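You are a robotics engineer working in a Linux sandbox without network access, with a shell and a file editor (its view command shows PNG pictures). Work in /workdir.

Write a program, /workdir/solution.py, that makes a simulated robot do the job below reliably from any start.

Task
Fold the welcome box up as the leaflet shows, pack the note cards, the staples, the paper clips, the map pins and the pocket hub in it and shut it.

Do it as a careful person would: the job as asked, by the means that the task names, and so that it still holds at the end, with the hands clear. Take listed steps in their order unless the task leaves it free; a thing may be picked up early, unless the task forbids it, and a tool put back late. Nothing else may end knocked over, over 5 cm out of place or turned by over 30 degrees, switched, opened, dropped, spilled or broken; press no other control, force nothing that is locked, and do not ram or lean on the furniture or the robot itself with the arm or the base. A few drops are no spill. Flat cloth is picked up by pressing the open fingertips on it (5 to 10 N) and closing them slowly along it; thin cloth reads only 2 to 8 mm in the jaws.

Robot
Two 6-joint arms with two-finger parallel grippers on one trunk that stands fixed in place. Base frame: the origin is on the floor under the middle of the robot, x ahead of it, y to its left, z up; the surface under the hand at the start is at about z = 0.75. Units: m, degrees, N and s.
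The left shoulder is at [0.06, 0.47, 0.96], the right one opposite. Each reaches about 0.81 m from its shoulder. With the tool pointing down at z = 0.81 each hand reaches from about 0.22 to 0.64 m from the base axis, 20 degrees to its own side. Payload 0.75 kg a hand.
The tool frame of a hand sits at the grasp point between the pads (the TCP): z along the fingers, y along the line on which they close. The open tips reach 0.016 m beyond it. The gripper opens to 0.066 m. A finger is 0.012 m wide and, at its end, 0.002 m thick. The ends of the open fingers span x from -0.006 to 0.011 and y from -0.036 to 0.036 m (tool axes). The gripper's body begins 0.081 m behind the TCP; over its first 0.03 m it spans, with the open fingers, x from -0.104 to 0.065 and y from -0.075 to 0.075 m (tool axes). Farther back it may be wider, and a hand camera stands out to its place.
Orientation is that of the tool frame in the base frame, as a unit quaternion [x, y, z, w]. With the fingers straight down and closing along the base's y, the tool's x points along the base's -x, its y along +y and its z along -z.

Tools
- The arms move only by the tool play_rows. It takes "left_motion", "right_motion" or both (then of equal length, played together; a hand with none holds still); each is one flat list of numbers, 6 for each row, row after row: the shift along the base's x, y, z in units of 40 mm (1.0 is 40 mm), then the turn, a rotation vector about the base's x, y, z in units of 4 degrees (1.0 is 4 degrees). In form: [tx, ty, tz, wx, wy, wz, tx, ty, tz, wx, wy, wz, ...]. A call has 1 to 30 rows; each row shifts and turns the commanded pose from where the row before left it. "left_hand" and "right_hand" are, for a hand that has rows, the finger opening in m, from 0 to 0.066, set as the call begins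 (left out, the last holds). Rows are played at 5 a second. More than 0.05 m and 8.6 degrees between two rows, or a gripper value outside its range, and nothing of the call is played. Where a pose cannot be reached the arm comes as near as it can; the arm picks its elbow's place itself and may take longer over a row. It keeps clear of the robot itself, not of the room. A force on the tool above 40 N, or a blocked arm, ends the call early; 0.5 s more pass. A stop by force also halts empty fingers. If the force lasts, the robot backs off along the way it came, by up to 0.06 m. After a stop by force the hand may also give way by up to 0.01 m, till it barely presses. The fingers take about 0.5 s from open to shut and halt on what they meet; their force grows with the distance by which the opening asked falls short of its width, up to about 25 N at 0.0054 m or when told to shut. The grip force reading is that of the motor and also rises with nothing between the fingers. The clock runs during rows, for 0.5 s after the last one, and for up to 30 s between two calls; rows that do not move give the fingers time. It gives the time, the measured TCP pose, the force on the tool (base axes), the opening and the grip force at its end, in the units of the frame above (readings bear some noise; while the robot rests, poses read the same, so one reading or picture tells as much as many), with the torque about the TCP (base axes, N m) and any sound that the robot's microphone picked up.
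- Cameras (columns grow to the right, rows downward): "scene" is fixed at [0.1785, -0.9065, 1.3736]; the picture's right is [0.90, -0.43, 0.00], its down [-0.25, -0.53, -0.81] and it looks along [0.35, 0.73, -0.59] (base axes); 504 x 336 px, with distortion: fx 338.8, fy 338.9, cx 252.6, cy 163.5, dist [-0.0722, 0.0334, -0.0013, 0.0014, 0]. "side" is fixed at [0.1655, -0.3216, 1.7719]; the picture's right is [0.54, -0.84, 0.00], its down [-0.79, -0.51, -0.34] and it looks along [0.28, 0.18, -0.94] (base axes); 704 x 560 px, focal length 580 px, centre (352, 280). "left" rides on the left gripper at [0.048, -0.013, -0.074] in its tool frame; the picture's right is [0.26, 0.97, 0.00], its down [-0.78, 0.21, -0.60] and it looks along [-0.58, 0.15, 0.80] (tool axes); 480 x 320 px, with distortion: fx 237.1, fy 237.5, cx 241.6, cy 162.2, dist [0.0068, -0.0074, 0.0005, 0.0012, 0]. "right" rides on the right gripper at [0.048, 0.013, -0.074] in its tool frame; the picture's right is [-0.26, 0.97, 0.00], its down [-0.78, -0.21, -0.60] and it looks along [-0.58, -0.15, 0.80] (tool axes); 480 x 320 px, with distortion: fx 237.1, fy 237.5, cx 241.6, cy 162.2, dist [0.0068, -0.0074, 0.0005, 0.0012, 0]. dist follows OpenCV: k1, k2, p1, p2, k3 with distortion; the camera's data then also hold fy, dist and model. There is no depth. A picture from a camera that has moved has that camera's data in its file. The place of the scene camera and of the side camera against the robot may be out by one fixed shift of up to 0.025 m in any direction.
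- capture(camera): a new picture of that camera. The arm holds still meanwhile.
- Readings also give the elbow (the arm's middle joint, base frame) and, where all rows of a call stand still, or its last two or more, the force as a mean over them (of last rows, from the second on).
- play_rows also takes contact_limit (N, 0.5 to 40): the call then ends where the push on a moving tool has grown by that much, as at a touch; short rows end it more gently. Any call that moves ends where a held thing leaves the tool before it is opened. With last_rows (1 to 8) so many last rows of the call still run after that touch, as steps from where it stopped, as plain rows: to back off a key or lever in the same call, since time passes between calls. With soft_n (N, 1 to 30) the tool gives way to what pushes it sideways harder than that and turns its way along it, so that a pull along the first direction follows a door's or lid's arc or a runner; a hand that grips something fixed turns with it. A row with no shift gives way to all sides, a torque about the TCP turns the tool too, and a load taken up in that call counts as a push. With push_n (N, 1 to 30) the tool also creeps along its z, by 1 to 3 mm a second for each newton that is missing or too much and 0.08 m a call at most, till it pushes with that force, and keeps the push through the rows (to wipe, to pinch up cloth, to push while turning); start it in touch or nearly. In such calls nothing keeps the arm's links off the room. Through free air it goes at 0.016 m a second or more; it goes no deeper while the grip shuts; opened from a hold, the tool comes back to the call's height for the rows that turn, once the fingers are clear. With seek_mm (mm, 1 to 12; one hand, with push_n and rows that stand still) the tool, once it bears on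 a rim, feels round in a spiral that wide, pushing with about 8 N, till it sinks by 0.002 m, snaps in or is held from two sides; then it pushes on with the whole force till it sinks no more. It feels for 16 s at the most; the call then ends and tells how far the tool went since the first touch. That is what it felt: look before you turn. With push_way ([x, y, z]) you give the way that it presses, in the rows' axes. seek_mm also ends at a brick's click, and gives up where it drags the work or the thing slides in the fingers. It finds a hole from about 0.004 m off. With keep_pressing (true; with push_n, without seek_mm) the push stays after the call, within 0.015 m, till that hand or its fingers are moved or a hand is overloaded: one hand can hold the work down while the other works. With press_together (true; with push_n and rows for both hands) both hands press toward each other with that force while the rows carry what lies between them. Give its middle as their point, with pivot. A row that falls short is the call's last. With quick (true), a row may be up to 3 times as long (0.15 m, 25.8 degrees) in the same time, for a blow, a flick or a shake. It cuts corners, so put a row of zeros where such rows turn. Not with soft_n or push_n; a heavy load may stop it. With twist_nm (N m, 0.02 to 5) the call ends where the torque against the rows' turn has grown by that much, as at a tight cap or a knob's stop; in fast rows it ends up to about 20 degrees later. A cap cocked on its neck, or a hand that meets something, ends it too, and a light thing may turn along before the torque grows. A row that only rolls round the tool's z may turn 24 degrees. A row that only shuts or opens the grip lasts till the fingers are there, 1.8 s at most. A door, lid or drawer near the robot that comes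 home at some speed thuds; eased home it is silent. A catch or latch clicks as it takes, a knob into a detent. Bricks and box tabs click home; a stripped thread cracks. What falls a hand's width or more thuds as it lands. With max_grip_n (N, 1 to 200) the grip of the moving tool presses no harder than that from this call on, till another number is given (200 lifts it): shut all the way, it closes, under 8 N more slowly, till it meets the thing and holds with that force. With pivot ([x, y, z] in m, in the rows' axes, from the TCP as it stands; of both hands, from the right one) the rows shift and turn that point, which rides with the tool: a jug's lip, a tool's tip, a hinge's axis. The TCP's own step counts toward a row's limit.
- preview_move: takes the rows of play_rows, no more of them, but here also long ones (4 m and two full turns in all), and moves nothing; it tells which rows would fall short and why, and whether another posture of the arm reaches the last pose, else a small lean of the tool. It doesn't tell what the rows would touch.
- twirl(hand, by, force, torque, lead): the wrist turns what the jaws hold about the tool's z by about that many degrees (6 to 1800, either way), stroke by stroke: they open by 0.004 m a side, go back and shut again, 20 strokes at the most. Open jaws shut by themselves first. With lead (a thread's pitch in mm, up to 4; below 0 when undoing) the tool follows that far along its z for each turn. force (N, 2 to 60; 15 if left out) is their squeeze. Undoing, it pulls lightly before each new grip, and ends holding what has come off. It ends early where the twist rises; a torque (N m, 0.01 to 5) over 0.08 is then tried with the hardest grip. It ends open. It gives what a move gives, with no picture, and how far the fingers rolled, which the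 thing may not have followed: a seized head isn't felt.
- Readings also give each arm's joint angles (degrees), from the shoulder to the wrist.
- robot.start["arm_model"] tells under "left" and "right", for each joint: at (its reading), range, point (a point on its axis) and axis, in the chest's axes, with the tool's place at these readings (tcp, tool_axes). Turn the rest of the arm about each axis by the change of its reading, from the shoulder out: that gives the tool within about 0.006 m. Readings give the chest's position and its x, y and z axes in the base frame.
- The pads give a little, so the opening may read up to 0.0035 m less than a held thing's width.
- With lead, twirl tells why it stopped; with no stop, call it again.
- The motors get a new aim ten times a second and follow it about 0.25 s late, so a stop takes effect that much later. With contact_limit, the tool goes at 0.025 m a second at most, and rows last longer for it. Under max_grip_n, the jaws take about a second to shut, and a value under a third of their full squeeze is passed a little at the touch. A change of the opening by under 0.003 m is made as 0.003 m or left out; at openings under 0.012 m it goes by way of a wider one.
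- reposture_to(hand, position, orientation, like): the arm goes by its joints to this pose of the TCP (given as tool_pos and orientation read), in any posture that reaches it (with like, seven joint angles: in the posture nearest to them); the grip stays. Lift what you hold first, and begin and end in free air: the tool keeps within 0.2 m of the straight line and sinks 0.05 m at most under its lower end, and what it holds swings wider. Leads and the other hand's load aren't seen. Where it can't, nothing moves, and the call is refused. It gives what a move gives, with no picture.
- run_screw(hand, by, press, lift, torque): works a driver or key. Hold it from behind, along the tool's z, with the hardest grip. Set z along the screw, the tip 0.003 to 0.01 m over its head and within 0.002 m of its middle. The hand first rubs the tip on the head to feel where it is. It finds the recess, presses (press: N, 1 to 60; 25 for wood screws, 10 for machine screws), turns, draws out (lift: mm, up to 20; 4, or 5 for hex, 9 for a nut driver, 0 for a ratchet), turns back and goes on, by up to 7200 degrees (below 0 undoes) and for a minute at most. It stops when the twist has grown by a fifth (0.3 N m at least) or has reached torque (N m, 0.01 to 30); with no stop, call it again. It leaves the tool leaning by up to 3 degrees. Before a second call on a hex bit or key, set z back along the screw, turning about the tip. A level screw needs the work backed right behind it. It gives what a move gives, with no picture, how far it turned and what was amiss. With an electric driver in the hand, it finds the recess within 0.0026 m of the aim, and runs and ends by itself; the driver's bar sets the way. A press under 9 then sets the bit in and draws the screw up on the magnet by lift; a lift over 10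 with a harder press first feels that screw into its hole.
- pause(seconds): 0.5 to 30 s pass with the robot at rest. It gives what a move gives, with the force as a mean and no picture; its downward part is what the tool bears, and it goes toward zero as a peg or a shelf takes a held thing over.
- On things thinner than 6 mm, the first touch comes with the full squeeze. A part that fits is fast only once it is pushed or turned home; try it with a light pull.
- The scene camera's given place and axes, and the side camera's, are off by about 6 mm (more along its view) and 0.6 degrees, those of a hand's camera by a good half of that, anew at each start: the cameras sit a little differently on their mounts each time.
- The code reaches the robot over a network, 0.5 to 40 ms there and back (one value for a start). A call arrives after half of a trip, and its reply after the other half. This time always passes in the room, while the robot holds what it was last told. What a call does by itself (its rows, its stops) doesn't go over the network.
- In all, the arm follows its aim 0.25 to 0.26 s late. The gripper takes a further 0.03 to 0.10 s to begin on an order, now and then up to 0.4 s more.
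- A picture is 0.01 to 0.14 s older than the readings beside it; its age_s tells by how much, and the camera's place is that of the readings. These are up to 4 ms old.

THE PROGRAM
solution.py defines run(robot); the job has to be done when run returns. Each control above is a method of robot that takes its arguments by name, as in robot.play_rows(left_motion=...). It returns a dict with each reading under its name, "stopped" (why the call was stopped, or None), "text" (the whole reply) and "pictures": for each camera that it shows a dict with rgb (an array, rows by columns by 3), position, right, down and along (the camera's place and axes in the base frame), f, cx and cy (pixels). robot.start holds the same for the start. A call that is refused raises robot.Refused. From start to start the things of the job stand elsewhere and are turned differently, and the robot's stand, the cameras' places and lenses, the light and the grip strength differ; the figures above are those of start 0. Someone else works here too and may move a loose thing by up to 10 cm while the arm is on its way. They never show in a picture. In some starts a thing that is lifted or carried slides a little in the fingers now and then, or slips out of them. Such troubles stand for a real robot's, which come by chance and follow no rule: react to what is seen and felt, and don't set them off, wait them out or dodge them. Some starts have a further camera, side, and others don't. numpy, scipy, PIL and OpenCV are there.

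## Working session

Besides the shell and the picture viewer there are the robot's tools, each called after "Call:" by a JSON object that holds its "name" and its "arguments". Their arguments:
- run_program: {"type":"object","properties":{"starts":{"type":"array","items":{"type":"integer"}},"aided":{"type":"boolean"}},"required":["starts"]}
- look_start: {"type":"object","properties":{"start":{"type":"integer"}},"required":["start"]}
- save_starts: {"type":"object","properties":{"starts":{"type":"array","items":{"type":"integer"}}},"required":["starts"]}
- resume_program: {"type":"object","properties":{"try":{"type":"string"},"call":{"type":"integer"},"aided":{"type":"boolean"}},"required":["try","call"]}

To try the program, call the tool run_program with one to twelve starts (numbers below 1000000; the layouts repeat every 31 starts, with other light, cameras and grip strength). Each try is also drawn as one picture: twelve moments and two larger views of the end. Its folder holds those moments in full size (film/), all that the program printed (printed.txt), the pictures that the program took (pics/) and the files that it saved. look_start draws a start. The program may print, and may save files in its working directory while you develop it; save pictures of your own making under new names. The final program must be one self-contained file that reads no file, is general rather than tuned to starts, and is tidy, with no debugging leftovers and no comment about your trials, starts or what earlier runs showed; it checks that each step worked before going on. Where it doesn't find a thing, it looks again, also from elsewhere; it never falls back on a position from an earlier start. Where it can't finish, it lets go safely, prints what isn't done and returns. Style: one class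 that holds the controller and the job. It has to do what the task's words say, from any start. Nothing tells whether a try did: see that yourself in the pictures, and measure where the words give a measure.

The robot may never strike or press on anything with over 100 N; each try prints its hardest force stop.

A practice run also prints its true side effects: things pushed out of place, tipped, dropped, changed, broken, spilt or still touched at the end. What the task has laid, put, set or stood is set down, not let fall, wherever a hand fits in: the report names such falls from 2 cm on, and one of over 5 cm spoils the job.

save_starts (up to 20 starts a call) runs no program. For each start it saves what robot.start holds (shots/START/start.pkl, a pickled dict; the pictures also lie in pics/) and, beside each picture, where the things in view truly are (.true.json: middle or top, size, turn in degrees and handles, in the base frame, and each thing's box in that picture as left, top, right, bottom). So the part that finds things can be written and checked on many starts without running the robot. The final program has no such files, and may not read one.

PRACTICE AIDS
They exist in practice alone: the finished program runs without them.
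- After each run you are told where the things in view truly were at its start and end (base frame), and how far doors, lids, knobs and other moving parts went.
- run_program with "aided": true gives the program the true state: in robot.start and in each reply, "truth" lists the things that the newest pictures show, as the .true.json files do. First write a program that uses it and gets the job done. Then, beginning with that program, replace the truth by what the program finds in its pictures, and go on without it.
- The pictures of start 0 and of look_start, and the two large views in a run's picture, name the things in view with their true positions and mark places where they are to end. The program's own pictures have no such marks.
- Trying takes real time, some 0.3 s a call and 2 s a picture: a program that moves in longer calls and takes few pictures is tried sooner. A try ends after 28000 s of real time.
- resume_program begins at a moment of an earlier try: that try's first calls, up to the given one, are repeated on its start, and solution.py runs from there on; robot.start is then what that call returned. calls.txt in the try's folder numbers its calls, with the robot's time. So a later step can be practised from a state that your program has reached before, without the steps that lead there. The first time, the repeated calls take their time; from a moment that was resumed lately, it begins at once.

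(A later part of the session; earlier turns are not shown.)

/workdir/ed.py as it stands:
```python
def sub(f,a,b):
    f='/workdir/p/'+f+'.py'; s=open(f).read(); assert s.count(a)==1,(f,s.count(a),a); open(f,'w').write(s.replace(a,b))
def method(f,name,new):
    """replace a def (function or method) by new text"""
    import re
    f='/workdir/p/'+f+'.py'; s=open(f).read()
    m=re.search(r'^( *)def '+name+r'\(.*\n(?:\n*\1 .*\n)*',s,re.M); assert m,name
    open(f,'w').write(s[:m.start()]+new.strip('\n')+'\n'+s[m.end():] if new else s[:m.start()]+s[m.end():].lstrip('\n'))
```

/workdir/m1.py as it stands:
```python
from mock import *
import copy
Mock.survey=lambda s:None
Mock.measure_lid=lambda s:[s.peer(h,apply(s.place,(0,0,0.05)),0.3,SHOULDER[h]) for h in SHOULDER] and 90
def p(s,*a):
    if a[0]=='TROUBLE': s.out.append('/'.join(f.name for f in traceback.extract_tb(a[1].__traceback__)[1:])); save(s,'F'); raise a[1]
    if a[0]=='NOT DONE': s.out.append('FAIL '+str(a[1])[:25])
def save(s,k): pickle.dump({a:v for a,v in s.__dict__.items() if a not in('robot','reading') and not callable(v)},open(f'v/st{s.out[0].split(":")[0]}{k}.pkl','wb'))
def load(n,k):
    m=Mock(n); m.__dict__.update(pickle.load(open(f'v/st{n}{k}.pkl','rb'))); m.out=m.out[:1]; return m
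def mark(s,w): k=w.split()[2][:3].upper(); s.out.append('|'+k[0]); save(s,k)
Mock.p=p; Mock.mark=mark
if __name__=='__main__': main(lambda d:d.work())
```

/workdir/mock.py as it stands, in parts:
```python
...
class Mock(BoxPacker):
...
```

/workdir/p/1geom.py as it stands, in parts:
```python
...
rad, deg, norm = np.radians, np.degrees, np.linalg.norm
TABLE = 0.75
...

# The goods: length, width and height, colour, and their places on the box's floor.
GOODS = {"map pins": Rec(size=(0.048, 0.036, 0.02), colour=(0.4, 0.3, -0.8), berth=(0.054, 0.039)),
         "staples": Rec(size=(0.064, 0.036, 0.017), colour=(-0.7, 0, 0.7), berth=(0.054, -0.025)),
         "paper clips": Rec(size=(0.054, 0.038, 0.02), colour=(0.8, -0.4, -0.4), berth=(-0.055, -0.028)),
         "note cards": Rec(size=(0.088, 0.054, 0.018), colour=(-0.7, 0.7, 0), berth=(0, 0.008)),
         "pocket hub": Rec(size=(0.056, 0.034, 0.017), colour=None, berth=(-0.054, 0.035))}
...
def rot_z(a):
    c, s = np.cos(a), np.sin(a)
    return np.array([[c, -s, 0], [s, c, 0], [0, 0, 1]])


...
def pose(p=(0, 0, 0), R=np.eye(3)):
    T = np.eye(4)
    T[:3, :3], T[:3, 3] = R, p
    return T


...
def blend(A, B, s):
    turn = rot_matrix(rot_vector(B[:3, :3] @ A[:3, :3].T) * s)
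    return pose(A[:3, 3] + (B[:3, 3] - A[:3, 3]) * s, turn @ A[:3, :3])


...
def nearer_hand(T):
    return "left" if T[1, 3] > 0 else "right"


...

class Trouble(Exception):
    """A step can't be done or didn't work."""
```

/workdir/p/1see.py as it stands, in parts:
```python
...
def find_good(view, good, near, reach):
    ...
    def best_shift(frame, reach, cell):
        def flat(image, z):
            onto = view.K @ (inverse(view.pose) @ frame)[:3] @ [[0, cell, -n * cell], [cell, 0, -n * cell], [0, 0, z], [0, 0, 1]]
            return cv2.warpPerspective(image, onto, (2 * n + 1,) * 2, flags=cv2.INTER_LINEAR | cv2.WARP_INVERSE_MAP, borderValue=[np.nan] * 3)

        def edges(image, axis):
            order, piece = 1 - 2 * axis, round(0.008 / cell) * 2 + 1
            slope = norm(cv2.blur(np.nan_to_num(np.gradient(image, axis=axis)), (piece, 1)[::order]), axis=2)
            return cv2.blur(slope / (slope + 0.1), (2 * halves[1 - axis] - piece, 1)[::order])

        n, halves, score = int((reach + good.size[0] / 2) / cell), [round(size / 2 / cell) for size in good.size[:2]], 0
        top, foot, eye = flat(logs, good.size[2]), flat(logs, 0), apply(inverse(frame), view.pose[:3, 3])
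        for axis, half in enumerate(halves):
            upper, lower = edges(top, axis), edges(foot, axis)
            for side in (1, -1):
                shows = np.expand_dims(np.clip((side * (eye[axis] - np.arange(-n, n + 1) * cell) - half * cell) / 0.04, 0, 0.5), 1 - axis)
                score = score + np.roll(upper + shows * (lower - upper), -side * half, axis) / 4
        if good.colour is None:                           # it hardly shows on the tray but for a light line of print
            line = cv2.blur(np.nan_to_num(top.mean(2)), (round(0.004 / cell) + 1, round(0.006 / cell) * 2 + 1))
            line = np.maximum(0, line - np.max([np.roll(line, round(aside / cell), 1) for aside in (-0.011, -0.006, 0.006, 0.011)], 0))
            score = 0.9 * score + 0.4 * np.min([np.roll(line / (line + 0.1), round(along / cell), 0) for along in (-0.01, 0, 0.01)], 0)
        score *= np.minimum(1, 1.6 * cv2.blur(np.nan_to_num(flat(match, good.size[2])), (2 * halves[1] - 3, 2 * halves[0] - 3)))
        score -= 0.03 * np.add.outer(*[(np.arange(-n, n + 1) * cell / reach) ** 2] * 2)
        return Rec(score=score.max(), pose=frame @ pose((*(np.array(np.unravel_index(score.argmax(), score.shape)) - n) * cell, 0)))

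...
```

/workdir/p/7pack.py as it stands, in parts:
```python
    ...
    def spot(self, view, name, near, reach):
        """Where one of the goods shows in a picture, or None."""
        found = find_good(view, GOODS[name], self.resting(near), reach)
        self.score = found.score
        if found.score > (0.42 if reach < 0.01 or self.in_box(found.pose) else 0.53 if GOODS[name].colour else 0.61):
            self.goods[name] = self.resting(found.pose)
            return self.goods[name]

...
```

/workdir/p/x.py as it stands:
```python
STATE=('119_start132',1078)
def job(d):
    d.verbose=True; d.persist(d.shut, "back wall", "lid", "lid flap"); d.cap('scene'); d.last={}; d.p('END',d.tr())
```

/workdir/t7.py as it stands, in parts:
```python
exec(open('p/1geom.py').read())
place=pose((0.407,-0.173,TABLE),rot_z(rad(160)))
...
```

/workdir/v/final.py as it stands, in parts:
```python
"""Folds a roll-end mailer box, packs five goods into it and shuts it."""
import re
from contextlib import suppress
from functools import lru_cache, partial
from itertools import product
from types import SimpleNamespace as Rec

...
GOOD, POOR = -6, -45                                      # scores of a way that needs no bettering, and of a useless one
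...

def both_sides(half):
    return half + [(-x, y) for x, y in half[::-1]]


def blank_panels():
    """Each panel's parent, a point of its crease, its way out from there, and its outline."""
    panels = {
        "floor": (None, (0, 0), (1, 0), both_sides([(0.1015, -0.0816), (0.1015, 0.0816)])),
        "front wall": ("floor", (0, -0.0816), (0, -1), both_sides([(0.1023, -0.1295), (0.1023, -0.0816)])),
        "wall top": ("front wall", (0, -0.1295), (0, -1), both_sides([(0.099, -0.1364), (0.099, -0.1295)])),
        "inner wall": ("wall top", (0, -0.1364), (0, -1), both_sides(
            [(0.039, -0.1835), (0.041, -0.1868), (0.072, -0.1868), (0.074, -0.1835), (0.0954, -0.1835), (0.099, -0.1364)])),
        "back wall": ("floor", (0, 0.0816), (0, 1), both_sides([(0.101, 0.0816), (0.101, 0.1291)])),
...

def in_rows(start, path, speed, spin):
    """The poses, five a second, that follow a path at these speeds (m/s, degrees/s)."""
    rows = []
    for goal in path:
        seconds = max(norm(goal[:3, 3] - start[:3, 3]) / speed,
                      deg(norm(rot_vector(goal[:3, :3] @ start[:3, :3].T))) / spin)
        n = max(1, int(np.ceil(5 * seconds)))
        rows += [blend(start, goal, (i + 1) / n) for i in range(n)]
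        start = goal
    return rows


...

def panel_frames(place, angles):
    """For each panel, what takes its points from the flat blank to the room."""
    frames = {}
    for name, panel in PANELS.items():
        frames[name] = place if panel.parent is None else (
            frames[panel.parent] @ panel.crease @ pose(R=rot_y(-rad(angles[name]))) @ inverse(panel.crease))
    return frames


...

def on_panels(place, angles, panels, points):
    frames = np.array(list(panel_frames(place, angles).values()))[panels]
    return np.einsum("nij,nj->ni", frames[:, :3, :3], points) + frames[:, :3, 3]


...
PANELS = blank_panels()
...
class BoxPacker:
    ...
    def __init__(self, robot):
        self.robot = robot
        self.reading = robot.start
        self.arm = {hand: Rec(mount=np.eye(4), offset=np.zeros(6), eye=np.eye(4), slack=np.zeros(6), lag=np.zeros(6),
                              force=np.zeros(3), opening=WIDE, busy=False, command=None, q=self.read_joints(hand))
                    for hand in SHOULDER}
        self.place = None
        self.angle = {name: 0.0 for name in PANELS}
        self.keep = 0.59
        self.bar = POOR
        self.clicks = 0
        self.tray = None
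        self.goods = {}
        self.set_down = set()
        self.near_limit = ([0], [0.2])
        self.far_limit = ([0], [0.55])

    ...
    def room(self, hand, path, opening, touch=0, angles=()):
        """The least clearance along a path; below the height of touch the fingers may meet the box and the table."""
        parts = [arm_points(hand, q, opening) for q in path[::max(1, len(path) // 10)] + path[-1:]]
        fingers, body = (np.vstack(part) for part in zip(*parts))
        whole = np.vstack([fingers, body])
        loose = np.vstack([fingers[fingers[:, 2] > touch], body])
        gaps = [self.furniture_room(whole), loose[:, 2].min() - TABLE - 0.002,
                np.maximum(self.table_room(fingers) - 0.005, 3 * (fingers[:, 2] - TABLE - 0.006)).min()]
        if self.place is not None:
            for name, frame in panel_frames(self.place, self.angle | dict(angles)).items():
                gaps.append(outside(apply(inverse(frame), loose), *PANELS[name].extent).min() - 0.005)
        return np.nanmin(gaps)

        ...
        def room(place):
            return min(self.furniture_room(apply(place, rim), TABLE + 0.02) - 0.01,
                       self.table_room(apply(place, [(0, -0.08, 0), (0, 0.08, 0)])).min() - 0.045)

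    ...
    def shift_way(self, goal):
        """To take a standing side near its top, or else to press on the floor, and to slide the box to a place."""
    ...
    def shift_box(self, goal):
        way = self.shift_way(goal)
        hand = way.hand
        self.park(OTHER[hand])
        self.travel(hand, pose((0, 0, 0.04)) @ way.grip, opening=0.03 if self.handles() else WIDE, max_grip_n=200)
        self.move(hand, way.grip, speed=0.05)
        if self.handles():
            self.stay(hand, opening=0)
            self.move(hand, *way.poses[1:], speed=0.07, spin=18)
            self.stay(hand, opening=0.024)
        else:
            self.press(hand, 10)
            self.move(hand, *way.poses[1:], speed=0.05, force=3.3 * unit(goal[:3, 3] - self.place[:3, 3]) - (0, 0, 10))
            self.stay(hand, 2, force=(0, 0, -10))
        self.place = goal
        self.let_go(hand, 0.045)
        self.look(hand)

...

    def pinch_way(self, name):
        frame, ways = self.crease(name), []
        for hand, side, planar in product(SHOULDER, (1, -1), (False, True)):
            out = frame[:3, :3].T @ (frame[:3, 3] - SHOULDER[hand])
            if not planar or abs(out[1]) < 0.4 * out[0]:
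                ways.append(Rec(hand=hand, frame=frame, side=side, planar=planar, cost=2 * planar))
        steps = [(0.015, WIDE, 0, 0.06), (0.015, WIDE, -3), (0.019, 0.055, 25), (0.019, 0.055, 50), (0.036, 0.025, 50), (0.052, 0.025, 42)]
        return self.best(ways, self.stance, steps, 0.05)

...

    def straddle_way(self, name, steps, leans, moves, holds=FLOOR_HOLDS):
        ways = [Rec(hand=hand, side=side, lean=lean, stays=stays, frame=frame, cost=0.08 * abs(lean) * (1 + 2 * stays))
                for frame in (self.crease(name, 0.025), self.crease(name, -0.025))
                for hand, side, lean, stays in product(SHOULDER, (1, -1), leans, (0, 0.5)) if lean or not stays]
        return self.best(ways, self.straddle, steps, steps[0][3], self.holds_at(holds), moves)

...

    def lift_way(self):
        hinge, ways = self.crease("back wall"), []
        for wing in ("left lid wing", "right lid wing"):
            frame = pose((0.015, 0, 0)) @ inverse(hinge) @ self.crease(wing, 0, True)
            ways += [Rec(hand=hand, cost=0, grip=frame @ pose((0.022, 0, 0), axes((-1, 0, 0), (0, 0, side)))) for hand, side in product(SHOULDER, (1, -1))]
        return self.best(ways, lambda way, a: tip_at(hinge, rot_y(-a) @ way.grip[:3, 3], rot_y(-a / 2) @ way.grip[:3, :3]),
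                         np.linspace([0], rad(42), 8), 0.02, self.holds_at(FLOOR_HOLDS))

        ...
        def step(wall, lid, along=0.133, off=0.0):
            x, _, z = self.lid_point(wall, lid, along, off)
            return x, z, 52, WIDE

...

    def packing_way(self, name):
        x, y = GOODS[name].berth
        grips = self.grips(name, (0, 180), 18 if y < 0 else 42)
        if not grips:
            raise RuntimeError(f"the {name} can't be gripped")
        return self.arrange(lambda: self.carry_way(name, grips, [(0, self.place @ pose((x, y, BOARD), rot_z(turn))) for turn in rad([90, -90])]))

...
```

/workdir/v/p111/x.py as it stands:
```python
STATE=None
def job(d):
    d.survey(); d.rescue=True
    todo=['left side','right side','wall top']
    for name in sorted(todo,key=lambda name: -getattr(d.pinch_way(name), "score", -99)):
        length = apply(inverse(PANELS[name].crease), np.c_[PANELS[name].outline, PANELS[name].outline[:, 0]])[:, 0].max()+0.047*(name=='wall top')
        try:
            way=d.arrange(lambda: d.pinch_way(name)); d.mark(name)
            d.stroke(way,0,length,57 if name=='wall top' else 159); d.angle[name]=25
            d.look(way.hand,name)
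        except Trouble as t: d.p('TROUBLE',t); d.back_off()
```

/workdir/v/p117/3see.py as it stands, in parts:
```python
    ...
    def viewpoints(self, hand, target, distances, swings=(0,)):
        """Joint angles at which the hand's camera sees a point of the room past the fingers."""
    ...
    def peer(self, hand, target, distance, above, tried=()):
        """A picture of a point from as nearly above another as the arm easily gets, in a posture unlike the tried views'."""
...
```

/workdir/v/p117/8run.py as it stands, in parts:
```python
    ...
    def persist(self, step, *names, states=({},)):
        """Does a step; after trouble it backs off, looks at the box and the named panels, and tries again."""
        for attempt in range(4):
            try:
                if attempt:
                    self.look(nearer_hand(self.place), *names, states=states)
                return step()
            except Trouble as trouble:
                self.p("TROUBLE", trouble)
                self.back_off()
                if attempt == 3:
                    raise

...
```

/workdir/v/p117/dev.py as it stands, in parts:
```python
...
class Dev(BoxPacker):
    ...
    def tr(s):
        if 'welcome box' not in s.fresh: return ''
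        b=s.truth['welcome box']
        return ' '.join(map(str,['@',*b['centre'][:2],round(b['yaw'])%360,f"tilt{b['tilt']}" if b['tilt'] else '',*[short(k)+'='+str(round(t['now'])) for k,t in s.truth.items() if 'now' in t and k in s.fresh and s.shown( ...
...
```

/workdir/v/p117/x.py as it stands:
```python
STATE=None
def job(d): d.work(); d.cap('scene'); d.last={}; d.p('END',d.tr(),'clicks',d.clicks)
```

```bash
cd /workdir && python3 - <<'E'
from ed import *
import re
t=open('p/1geom.py').read()
t=t.replace("# The goods: length, width and height, colour, and their places on the box's floor.","# The goods: length, width and height, colour, the share of their tops that is free of print, and their places in the box.")
t=t.replace("0.7, 0), berth","0.7, 0), plain=0.42, berth")
t=re.sub(r"(\)|None), berth",r"\1, plain=0.62, berth",t)
open('p/1geom.py','w').write(t)
sub('1see','np.minimum(1, 1.6 * cv2.blur(np.nan_to_num(flat(match, good.size[2])), (2 * halves[1] - 3, 2 * halves[0] - 3)))','np.minimum(1, fill / good.plain)')
sub('1see','        score *= np.minimum','        fill = cv2.blur(np.nan_to_num(flat(match, good.size[2])), (2 * halves[1] - 3, 2 * halves[0] - 3))\n        score *= np.minimum')
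E
grep -n "plain" p/1geom.py; cp v/xfull.py p/x.py; ./mk; OMP_NUM_THREADS=1 python3 t38.py | grep "cards"
```

```text
45:GOODS = {"map pins": Rec(size=(0.048, 0.036, 0.02), colour=(0.4, 0.3, -0.8), plain=0.62, berth=(0.054, 0.039)),
46:         "staples": Rec(size=(0.064, 0.036, 0.017), colour=(-0.7, 0, 0.7), plain=0.62, berth=(0.054, -0.025)),
47:         "paper clips": Rec(size=(0.054, 0.038, 0.02), colour=(0.8, -0.4, -0.4), plain=0.62, berth=(-0.055, -0.028)),
48:         "note cards": Rec(size=(0.088, 0.054, 0.018), colour=(-0.7, 0.7, 0), plain=0.42, berth=(0, 0.008)),
49:         "pocket hub": Rec(size=(0.056, 0.034, 0.017), colour=None, plain=0.62, berth=(-0.054, 0.035))}
note cards far 124 [0.18, 0.22, 0.26, 0.27, 0.28, 0.28, 0.28, 0.32] BAD 54 [(0.62, 20, 1, '481', '851'), (0.59, 20, 1, '281', '855'), (0.54, 35, 0, '895', '834'), (0.48, 30, 87, '478', '825')]
note cards close 47 [0.55, 0.56, 0.56, 0.57, 0.57, 0.58, 0.59, 0.59] BAD 1 [(0.67, 23, 0, '267', '895')]
note cards box 41 [0.49, 0.5, 0.52, 0.53, 0.53, 0.53, 0.54, 0.54] BAD 4 [(0.54, 8, 6, '8123', '868'), (0.0, 358, 34, '266', '960'), (0.0, 358, 34, '266', '937'), (0.0, 198, 7, '9135', '925')]
cards far [0.42 0.57 0.66 0.72] [0.71, 0.57, 0.57, 0.51, 0.69, 0.58, 0.57, 0.43, 0.69, 0.59, 0.57, 0.51, 0.69, 0.57, 0.71, 0.44, 0.28, 0.63, 0.18, 0.41, 0.7, 0.62, 0.53, 0.6]
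```

```bash
cd /workdir && python3 - <<'E'
from ed import *
sub('1geom','plain=0.42','plain=0.45')
method('7pack','seek','''
    def glance(self, name, near, distance, reach):
        """Looks at a place for one of the goods, and notes the others whose places aren't known yet."""
        view = self.peer(nearer_hand(self.tray), near[:3, 3], distance, near[:3, 3])
        for other in GOODS.keys() - self.goods.keys() - {name}:
            self.spot(view, other, near, reach)
        return self.spot(view, name, near, reach)

    def seek(self, name):
        """Looks where one of the goods was, on the tray, in the box and between, till a view aimed at it shows it."""
        ends = [self.tray @ pose((0, y, 0)) for y in (0.08, -0.08)]
        for distance, reach in ((0.28, 0.13), (0.38, 0.22)):
            for near in (self.goods.get(name, self.tray), *ends, self.place, blend(self.tray, self.place, 0.5)):
                with suppress(Trouble):
                    found = self.glance(name, near, distance, reach)
                    if found is not None and norm(found[:2, 3] - near[:2, 3]) > 0.04:
                        found = self.glance(name, found, 0.28, 0.13)
                    if found is not None:
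                        return
        raise Trouble(f"the {name} can't be found")
''')
E
./mk; cat > t44.py <<'E'
"""can the seeking hand aim at every good of every layout?"""
from m1 import *
bad=[]
for n in range(31):
    m=Mock(n); m.place=pose((.35,-.1,TABLE),rot_z(np.pi))
    for k in GOODS:
        if k in m.tr and not m.viewpoints(nearer_hand(m.tray),np.array(m.tr[k]['centre']),(.28,.34)): bad.append((n,k,m.tr[k]['centre']))
print(bad)
for y in np.arange(-.3,.5,.08): print(round(y,2),''.join('#' if m.viewpoints('left',np.array((x,y,.754)),(.28,.34)) else '.' for x in np.arange(.25,.8,.05)))
E
python3 t44.py x
```

```text
[]
-0.3 #######....
-0.22 #########..
-0.14 ###########
-0.06 ###########
0.02 ###########
0.1 ###########
0.18 ###########
0.26 ###########
0.34 ###########
0.42 ###########
```

```bash
cd /workdir && mkdir -p v/p120 && cp p/*.py v/p120/ && cat > wrap.py <<'E'
"""rewrap(text): statements with a line over 120 columns are joined and broken anew; same AST"""
import tokenize,io,ast,re
W=120
PRI={'for':0,'if':2,'else':2,'and':2,'or':2,'<':5,'>':5,'+':4,'-':4,'|':4,'&':4,'*':7,'/':7,'@':7}
def pieces(line):
    T=[t for t in tokenize.generate_tokens(io.StringIO(line.strip()+'\n').readline) if t.string.strip()]
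    s=line.strip(); out=[]; st=[]; f=0
    for a,b in zip(T,T[1:]):
        f+=(a.type==tokenize.FSTRING_START)-(a.type==tokenize.FSTRING_END)
        if a.type==tokenize.OP and a.string in'([{': st.append(a.start[1])
        if a.type==tokenize.OP and a.string in')]}': st.pop()
        if st and not f and b.start[1]>a.end[1]:
            inner=s[st[-1]+1:b.start[1]]
            if a.string==',':
                bad=re.search(r'(\bfor|\blambda) [\w, ()*]*$',inner) and not re.search(r' in \S',inner[inner.rfind('for '):]) or s[st[-1]]=='[' and re.match(r'[\w\])]',s[st[-1]-1])
                small=s[st[-1]-1] in' ([' and len(inner)<24
                if not bad: out.append((b.start[1],tuple(st),1+12*small))
            elif b.string in PRI and s[b.end[1]]==' ': out.append((b.start[1],tuple(st),PRI[b.string]))
    return s,out
def split(line):
    ind=len(line)-len(line.lstrip()); s,C=pieces(line)
    def go(pos,col,cols,n):
        if col+len(s)-pos<=W: return (6*(len(s)-pos<14),[' '*col+s[pos:]])
        best=(1e9,None)
        for p,st,pri in C if n else():
            if p>pos and col+p-1-pos<=W:
                c=cols|{o:col+o-pos+1 for o in st if o>=pos}
                k,rest=go(p,c[st[-1]],c,n-1); k+=8+4*len(st)+pri+0.06*(c[st[-1]]-ind)-0.01*(p-pos)
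                if k<best[0]: best=(k,[' '*col+s[pos:p].rstrip()]+rest)
        return best
    return go(0,ind,{},3)
def rewrap(text):
    L=text.split('\n'); start=None; spans=[]
    for t in tokenize.generate_tokens(io.StringIO(text).readline):
        if t.type==tokenize.NEWLINE: spans.append((start-1,t.end[0])); start=None
        elif start is None and t.type not in(tokenize.NL,tokenize.COMMENT,tokenize.INDENT,tokenize.DEDENT): start=t.start[0]
    for a,b in spans[::-1]:
        if max(map(len,L[a:b]))<=W or '"""' in L[a] or any(' # ' in l for l in L[a:b]) or L[a].strip().startswith('self.p('): continue
        line=L[a]
        for l in L[a+1:b]: line+=('' if line[-1] in'([{' else ' ')+l.strip()
        opts=[split(line)]
        m=re.match(r'(\s*(?:return|if|[\w.\[\], ]+ [-+*&|]?=) )(.*?)(:?)$',line)
        if m: k,r=split(f'{m[1]}({m[2]}){m[3]}'); opts.append((k+1.5,r))
        k,r=min(opts,key=lambda o:o[0])
        if r: L[a:b]=r
    new='\n'.join(L); assert ast.dump(ast.parse(new))==ast.dump(ast.parse(text)); return new
E
python3 - <<'E'
t=open('fin').read()
t=t.replace("out=sys.argv[1]","sys.path.insert(0,'/workdir'); from wrap import rewrap; t=rewrap(t)\nout=sys.argv[1]")
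open('fin','w').write(t)
E
./fin v/final.py; awk 'length>120{print FILENAME":"NR": "$0}' v/final.py | cut -d: -f2-
```

```text
1839 lines; >120: 19 >140: 0
33: GOOD, POOR = -6, -45                                      # scores of a way that needs no bettering, and of a useless one
45: # The goods: length, width and height, colour, the share of their tops that is free of print, and their places in the box.
75:             [(0.039, -0.1835), (0.041, -0.1868), (0.072, -0.1868), (0.074, -0.1835), (0.0954, -0.1835), (0.099, -0.1364)])),
232:     """Scores a posture: zero where it is well clear of the joints' limits, the straight wrist and the straight elbow."""
496:     """Fits the camera (6 values), the box's place (3) and its angles to the edges in a picture, each within its doubt."""
534:     """Looks for a block's edges and colour within reach of a pose, in its plane; gives a score up to 1 and the block's pose."""
758:         """How far points stay from the robot's stand (above this height) and shoulders, the tray, and the far parts of the table."""
797:         """Goes over everything to a pose; where there is no such way, the other arm and then this one are parked first."""
915:         """A picture of a point from as nearly above another as the arm easily gets, in a posture unlike the tried views'."""
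974:         """Fits the arms' mounts and zero errors, the cameras' seats and the blank's place; tells whether the pictures agree."""
1019:         steps = np.nansum(steps, 0)                       # only an edge at the table's height is at one place in all views
1044:         """Fits the box to a picture, starting with and without the named panels, which may stand otherwise than expected."""
1105:         """The frame on a panel's crease, fixed to its parent or turned with it: x outward, z toward the box's inside."""
1111:         """Slides the box to the nearest place where the plan finds a good way, if need be in two moves; gives that way."""
1174:         else:                                             # the farther off its middle the blank is dragged, the more it turns
1291:                 stiff = fresh and tilts[0] < 30           # a fresh crease resists most as it gives, and more when hurried
1297:                 if slides:                                # it tilts before it shuts, so that the finger pushes high up on the panel
1308:         if fresh:                                         # the jaws are to bite just as the outer fingertip leaves the table
1442:         for _ in range(6):                                # rocking the jaws works the tabs over the floor and into their slots
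```

```bash
cd /workdir && python3 - <<'E'
from ed import *
import re,glob
for f in glob.glob('p/[0-9]*.py'):
    t=open(f).read(); t=re.sub(r'(?<=\S) {3,}# ','  # ',t); open(f,'w').write(t)
sub('1geom','"""Folds a roll-end mailer box, packs five goods into it and shuts it."""','''"""Folds a roll-end mailer box, packs five goods into it and shuts it.

The hands' cameras first measure the flat blank, which also calibrates the arms. A model of the box's panels is then
fitted to a new picture after each step. Each step is planned for both hands; where neither has a good way, the box is
slid to a better place. Card springs back, so each panel is bent past its place and held there.
"""''')
sub('1geom',"# The goods: length, width and height, colour, the share of their tops that is free of print, and their places in the box.","# The goods: length, width and height, colour, the share of the top that is free of print, and the place in the box.")
sub('1geom','''            [(0.039, -0.1835), (0.041, -0.1868), (0.072, -0.1868), (0.074, -0.1835), (0.0954, -0.1835), (0.099, -0.1364)])),''','''            [(0.039, -0.1835), (0.041, -0.1868), (0.072, -0.1868), (0.074, -0.1835), (0.0954, -0.1835),
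             (0.099, -0.1364)])),''')
sub('1geom',"zero where it is well clear of the joints' limits, the straight wrist and the straight elbow","zero where it is well clear of the joints' limits and of a straight wrist or elbow")
sub('1see',"Fits the camera (6 values), the box's place (3) and its angles to the edges in a picture, each within its doubt.","Fits the camera (6 values), the box's place (3) and its angles to a picture's edges, each within its doubt.")
sub('1see',"Looks for a block's edges and colour within reach of a pose, in its plane; gives a score up to 1 and the block's pose.","Looks for a block's edges and colour within reach of a level pose; gives a score up to 1 and the block's pose.")
sub('2arm',"How far points stay from the robot's stand (above this height) and shoulders, the tray, and the far parts of the table.","How far points stay from the stand (low ones pass under it), the shoulders, the tray and the table's back.")
sub('2arm',"Goes over everything to a pose; where there is no such way, the other arm and then this one are parked first.","Goes over everything to a pose; if need be, the other arm and then this one are parked first.")
sub('3see',"A picture of a point from as nearly above another as the arm easily gets, in a posture unlike the tried views'.","A picture of a point from as nearly above another as the arm easily gets, and unlike the tried views.")
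sub('3see',"Fits the arms' mounts and zero errors, the cameras' seats and the blank's place; tells whether the pictures agree.","Fits the arms' mounts and zero errors, the cameras' seats and the blank's place; tells if the views agree.")
sub('3see',"Fits the box to a picture, starting with and without the named panels, which may stand otherwise than expected.","Fits the box to a picture, starting with and without the named panels, whose angles may have changed.")
sub('4job',"The frame on a panel's crease, fixed to its parent or turned with it: x outward, z toward the box's inside.","The frame on a panel's crease, fixed to its parent or turned with it: x outward, z toward the inside.")
sub('4job',"Slides the box to the nearest place where the plan finds a good way, if need be in two moves; gives that way.","Slides the box, in one or two moves, to the nearest place where the plan finds a good way; gives that way.")
# section heads and missing docstrings
def head(f,name,title): sub(f,f'\ndef {name}(',f'\n# ---------------------------------------------------------------------- {title}\n\ndef {name}(')
def cut(f,name):
    s=open(f'p/{f}.py').read(); m=re.search(r'^def '+name+r'\(.*\n(?:\n* .*\n)*\n*',s,re.M); open(f'p/{f}.py','w').write(s[:m.start()]+s[m.end():]); return m[0]
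blank=''.join(cut('1geom',n) for n in('both_sides','blank_panels','panel_frames','jaw_gap'))
out=cut('1geom','outside'); sub('1geom','def in_rows(',out+'def in_rows(')
sub('1geom','class Trouble(',blank+'class Trouble(')
head('1geom','rot_x','poses'); head('1geom','in_rows','the model of an arm'); head('1geom','both_sides','the model of the box'); head('1see','view_of','pictures')
def doc(f,name,text):
    s=open(f'p/{f}.py').read(); m=re.search(r'^( *)def '+name+r'\(.*\n',s,re.M); open(f'p/{f}.py','w').write(s[:m.end()]+f'{m[1]}    """{text}"""\n'+s[m.end():])
doc('1geom','as_rows','The steps from pose to pose as play_rows takes them.')
doc('1see','on_panels','Takes points of the flat blank, each with the number of its panel, to the room.')
doc('2arm','call',"Uses one of the robot's controls; keeps the readings and counts the clicks heard.")
doc('2arm','table_room',"How far points lie behind the table's near edge.")
doc('4job','pinch_way','To roll a panel over with one hand.')
doc('4job','handles','The sides that stand well enough to be gripped.')
doc('5front','straddle_way','To work across a crease in these steps while the other hand holds the floor down.')
doc('6lid','lift_way','To lift the lid by a wing while the other hand holds the floor down.')
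doc('6lid','shut','Brings the lid over, tucks its flap in and sees that it stays down.')
doc('7pack','carry','Looks at one of the goods once more from close by, takes it and sets it down.')
doc('7pack','packing_way',"To carry one of the goods to its place, with the box slid to where that is easy.")
doc('8run','work','Does the steps in their order; where one fails for good, it lets go and tells what is left.')
sub('4job','''        way = self.shift_way(goal)
''','''        way = self.shift_way(goal)
        if not way:
            raise Trouble("neither hand can slide the box")
''')
sub('8run','''        except Trouble as trouble:
            print(''','''        except (Trouble, ValueError) as trouble:
            print(''')
sub('2arm','''        self.place = None
        self.angle = {name: 0.0 for name in PANELS}
        self.bar = POOR
''','''        self.place = None  # the pose of the box's floor
        self.angle = {name: 0.0 for name in PANELS}  # of each panel against its parent, in degrees
        self.bar = POOR  # the score that a way has to beat
''')
sub('2arm','''        self.near_limit = ([0], [0.2])
''','''        self.near_limit = ([0], [0.2])  # the free part of the table: values of y, and x at each
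''')
E
./mk; ./fin v/final.py; awk 'length>120{print NR": "$0}' v/final.py; sed -n 1,66p v/final.py
```

```text
1867 lines; >120: 0 >140: 0
"""Folds a roll-end mailer box, packs five goods into it and shuts it.

The hands' cameras first measure the flat blank, which also calibrates the arms. A model of the box's panels is then
fitted to a new picture after each step. Each step is planned for both hands; where neither has a good way, the box is
slid to a better place. Card springs back, so each panel is bent past its place and held there.
"""
import re
from contextlib import suppress
from functools import lru_cache, partial
from itertools import product
from types import SimpleNamespace as Rec

import cv2
import numpy as np
from scipy.ndimage import gaussian_filter1d
from scipy.optimize import least_squares
from scipy.spatial import cKDTree
from scipy.spatial.transform import Rotation

rad, deg, norm = np.radians, np.degrees, np.linalg.norm
TABLE = 0.75
TRAY = np.array([0.085, 0.15, 0.008])  # half width, half length, height
OTHER = {"left": "right", "right": "left"}

# The arms: shoulders, joint signs, limits and axes, link masses (link, kg, centre).
SHOULDER = {"left": np.array([0.06, 0.47, 0.96]), "right": np.array([0.06, -0.47, 0.96])}
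JOINT_SIGN = {"left": np.array([-1.0, 1, 1, -1, 1, -1]), "right": np.ones(6)}
JOINT_LOW = rad([-175, -104, 2, -175, -105, -175])
JOINT_HIGH = rad([175, 70, 178, 175, 126, 175])
JOINT_AXIS = (2, 1, 1, 2, 1, 2)
MASSES = ((1, 0.79, (0.02, 0, 0.22)), (2, 0.32, (0, 0, 0.105)), (3, 0.41, (0, 0, 0.05)),
          (4, 0.12, (0, 0, 0.047)), (5, 0.6, (-0.012, 0, -0.11)))
GIVE = np.array([1.0, 0.27, 0.27, 2.0, 1.1, 5])  # degrees per N m of a push
SAG = np.array([0, 0.17, 0.22, 1.0, 0.6, 5])  # degrees per N m of these masses
STICK = np.array([0.25, 0.1, 0.22, 0.1, 0.13, 0.25])  # degrees lost to friction
STICK_LOAD = np.array([0, 0.095, 0.07, 0, 0, 0])  # more of them per N m
TIP, WIDE = 0.016, 0.066  # fingertip beyond the TCP; full opening
GOOD, POOR = -6, -45  # scores of a way that needs no bettering, and of a useless one
SHIFT_COST = (40, 40, 6)  # off the score for sliding the box, per m and per radian

# The blank, lying flat: origin under the middle of its floor, y toward the lid.
BOARD = 0.0028
KEEP = 0.59  # the share of a bend that a crease keeps
FRONT = ("front wall", "wall top", "inner wall")
RAISED, SPRUNG, LOCKED, SEATED = (dict(zip(FRONT, angles))
                                  for angles in ((45, 30, 3), (52, 47, 60), (90, 78, 101), (90, 90, 90)))
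MIDDLE_HOLDS = [(0, 0.015, BOARD), (0.035, 0.012, BOARD), (-0.035, 0.012, BOARD), (0, 0, BOARD)]
FLOOR_HOLDS = [(0, 0.02, BOARD), (0, 0.05, BOARD), *MIDDLE_HOLDS[1:], (0, 0.072, BOARD)]

# The goods: length, width and height, colour, the share of the top that is free of print, and the place in the box.
GOODS = {"map pins": Rec(size=(0.048, 0.036, 0.02), colour=(0.4, 0.3, -0.8), plain=0.62, berth=(0.054, 0.039)),
         "staples": Rec(size=(0.064, 0.036, 0.017), colour=(-0.7, 0, 0.7), plain=0.62, berth=(0.054, -0.025)),
         "paper clips": Rec(size=(0.054, 0.038, 0.02), colour=(0.8, -0.4, -0.4), plain=0.62, berth=(-0.055, -0.028)),
         "note cards": Rec(size=(0.088, 0.054, 0.018), colour=(-0.7, 0.7, 0), plain=0.45, berth=(0, 0.008)),
         "pocket hub": Rec(size=(0.056, 0.034, 0.017), colour=None, plain=0.62, berth=(-0.054, 0.035))}

# Rolling the front wall shut: the outer fingertip out from and above its crease, tilt, opening, push inward and down.
LOCKING = [(0.1, 0.025, 50, 0.042, 0, 0), (0.066, 0.025, 50, 0.042, 1, 0), (0.047, 0.029, 50, 0.05, 2, 0),
           (0.02, 0.029, 50, 0.05, 5, 2), (0.01, 0.027, 50, 0.046, 6, 6), (0.004, 0.023, 50, 0.042, 4, 8),
           (0.003, 0.019, 45, 0.042, 3, 9), (0.003, 0.021, 32, 0.046, 7, 9), (0.003, 0.024, 17, 0.046, 6, 9),
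           (0.003, 0.021, 10, 0.042, 2, 8), (0.003, 0.016, 3, 0.035, 2, 7), (0.002, 0.009, -4, 0.029, 2, 10),
           (0.002, 0.006, -7, 0.029, 1, 15), (0.002, 0.006, -7, 0.029, 1, 1), (0.002, 0.006, -7, 0.009, 0, 0)]
RELOCKING = [(0.01, 0.07, -7, 0.029, 0, 0), (0.007, 0.008, -7, 0.029, 0, 0), *LOCKING[-2:]]
# Bringing the lid over: the angles of the back wall and the lid, the fingertips' way along the lid, the tool's tilt.
SWEEP = [(60, 4, 0.095, 65), (80, 6, 0.06, 60), (90, 10, 0.045, 55), (90, 25, 0.042, 54), (90, 40, 0.042, 53),
         (90, 50, 0.046, 52), (90, 58, 0.05, 52)]
```

```bash
cd /workdir && cat p/x.py && ./mk && wc -l solution.py && python3 -c "import ast;ast.parse(open('solution.py').read())"
```

```text
STATE=None
def job(d): d.work(); d.cap('scene'); d.last={}; d.p('END',d.tr(),'clicks',d.clicks)
1904 solution.py
```

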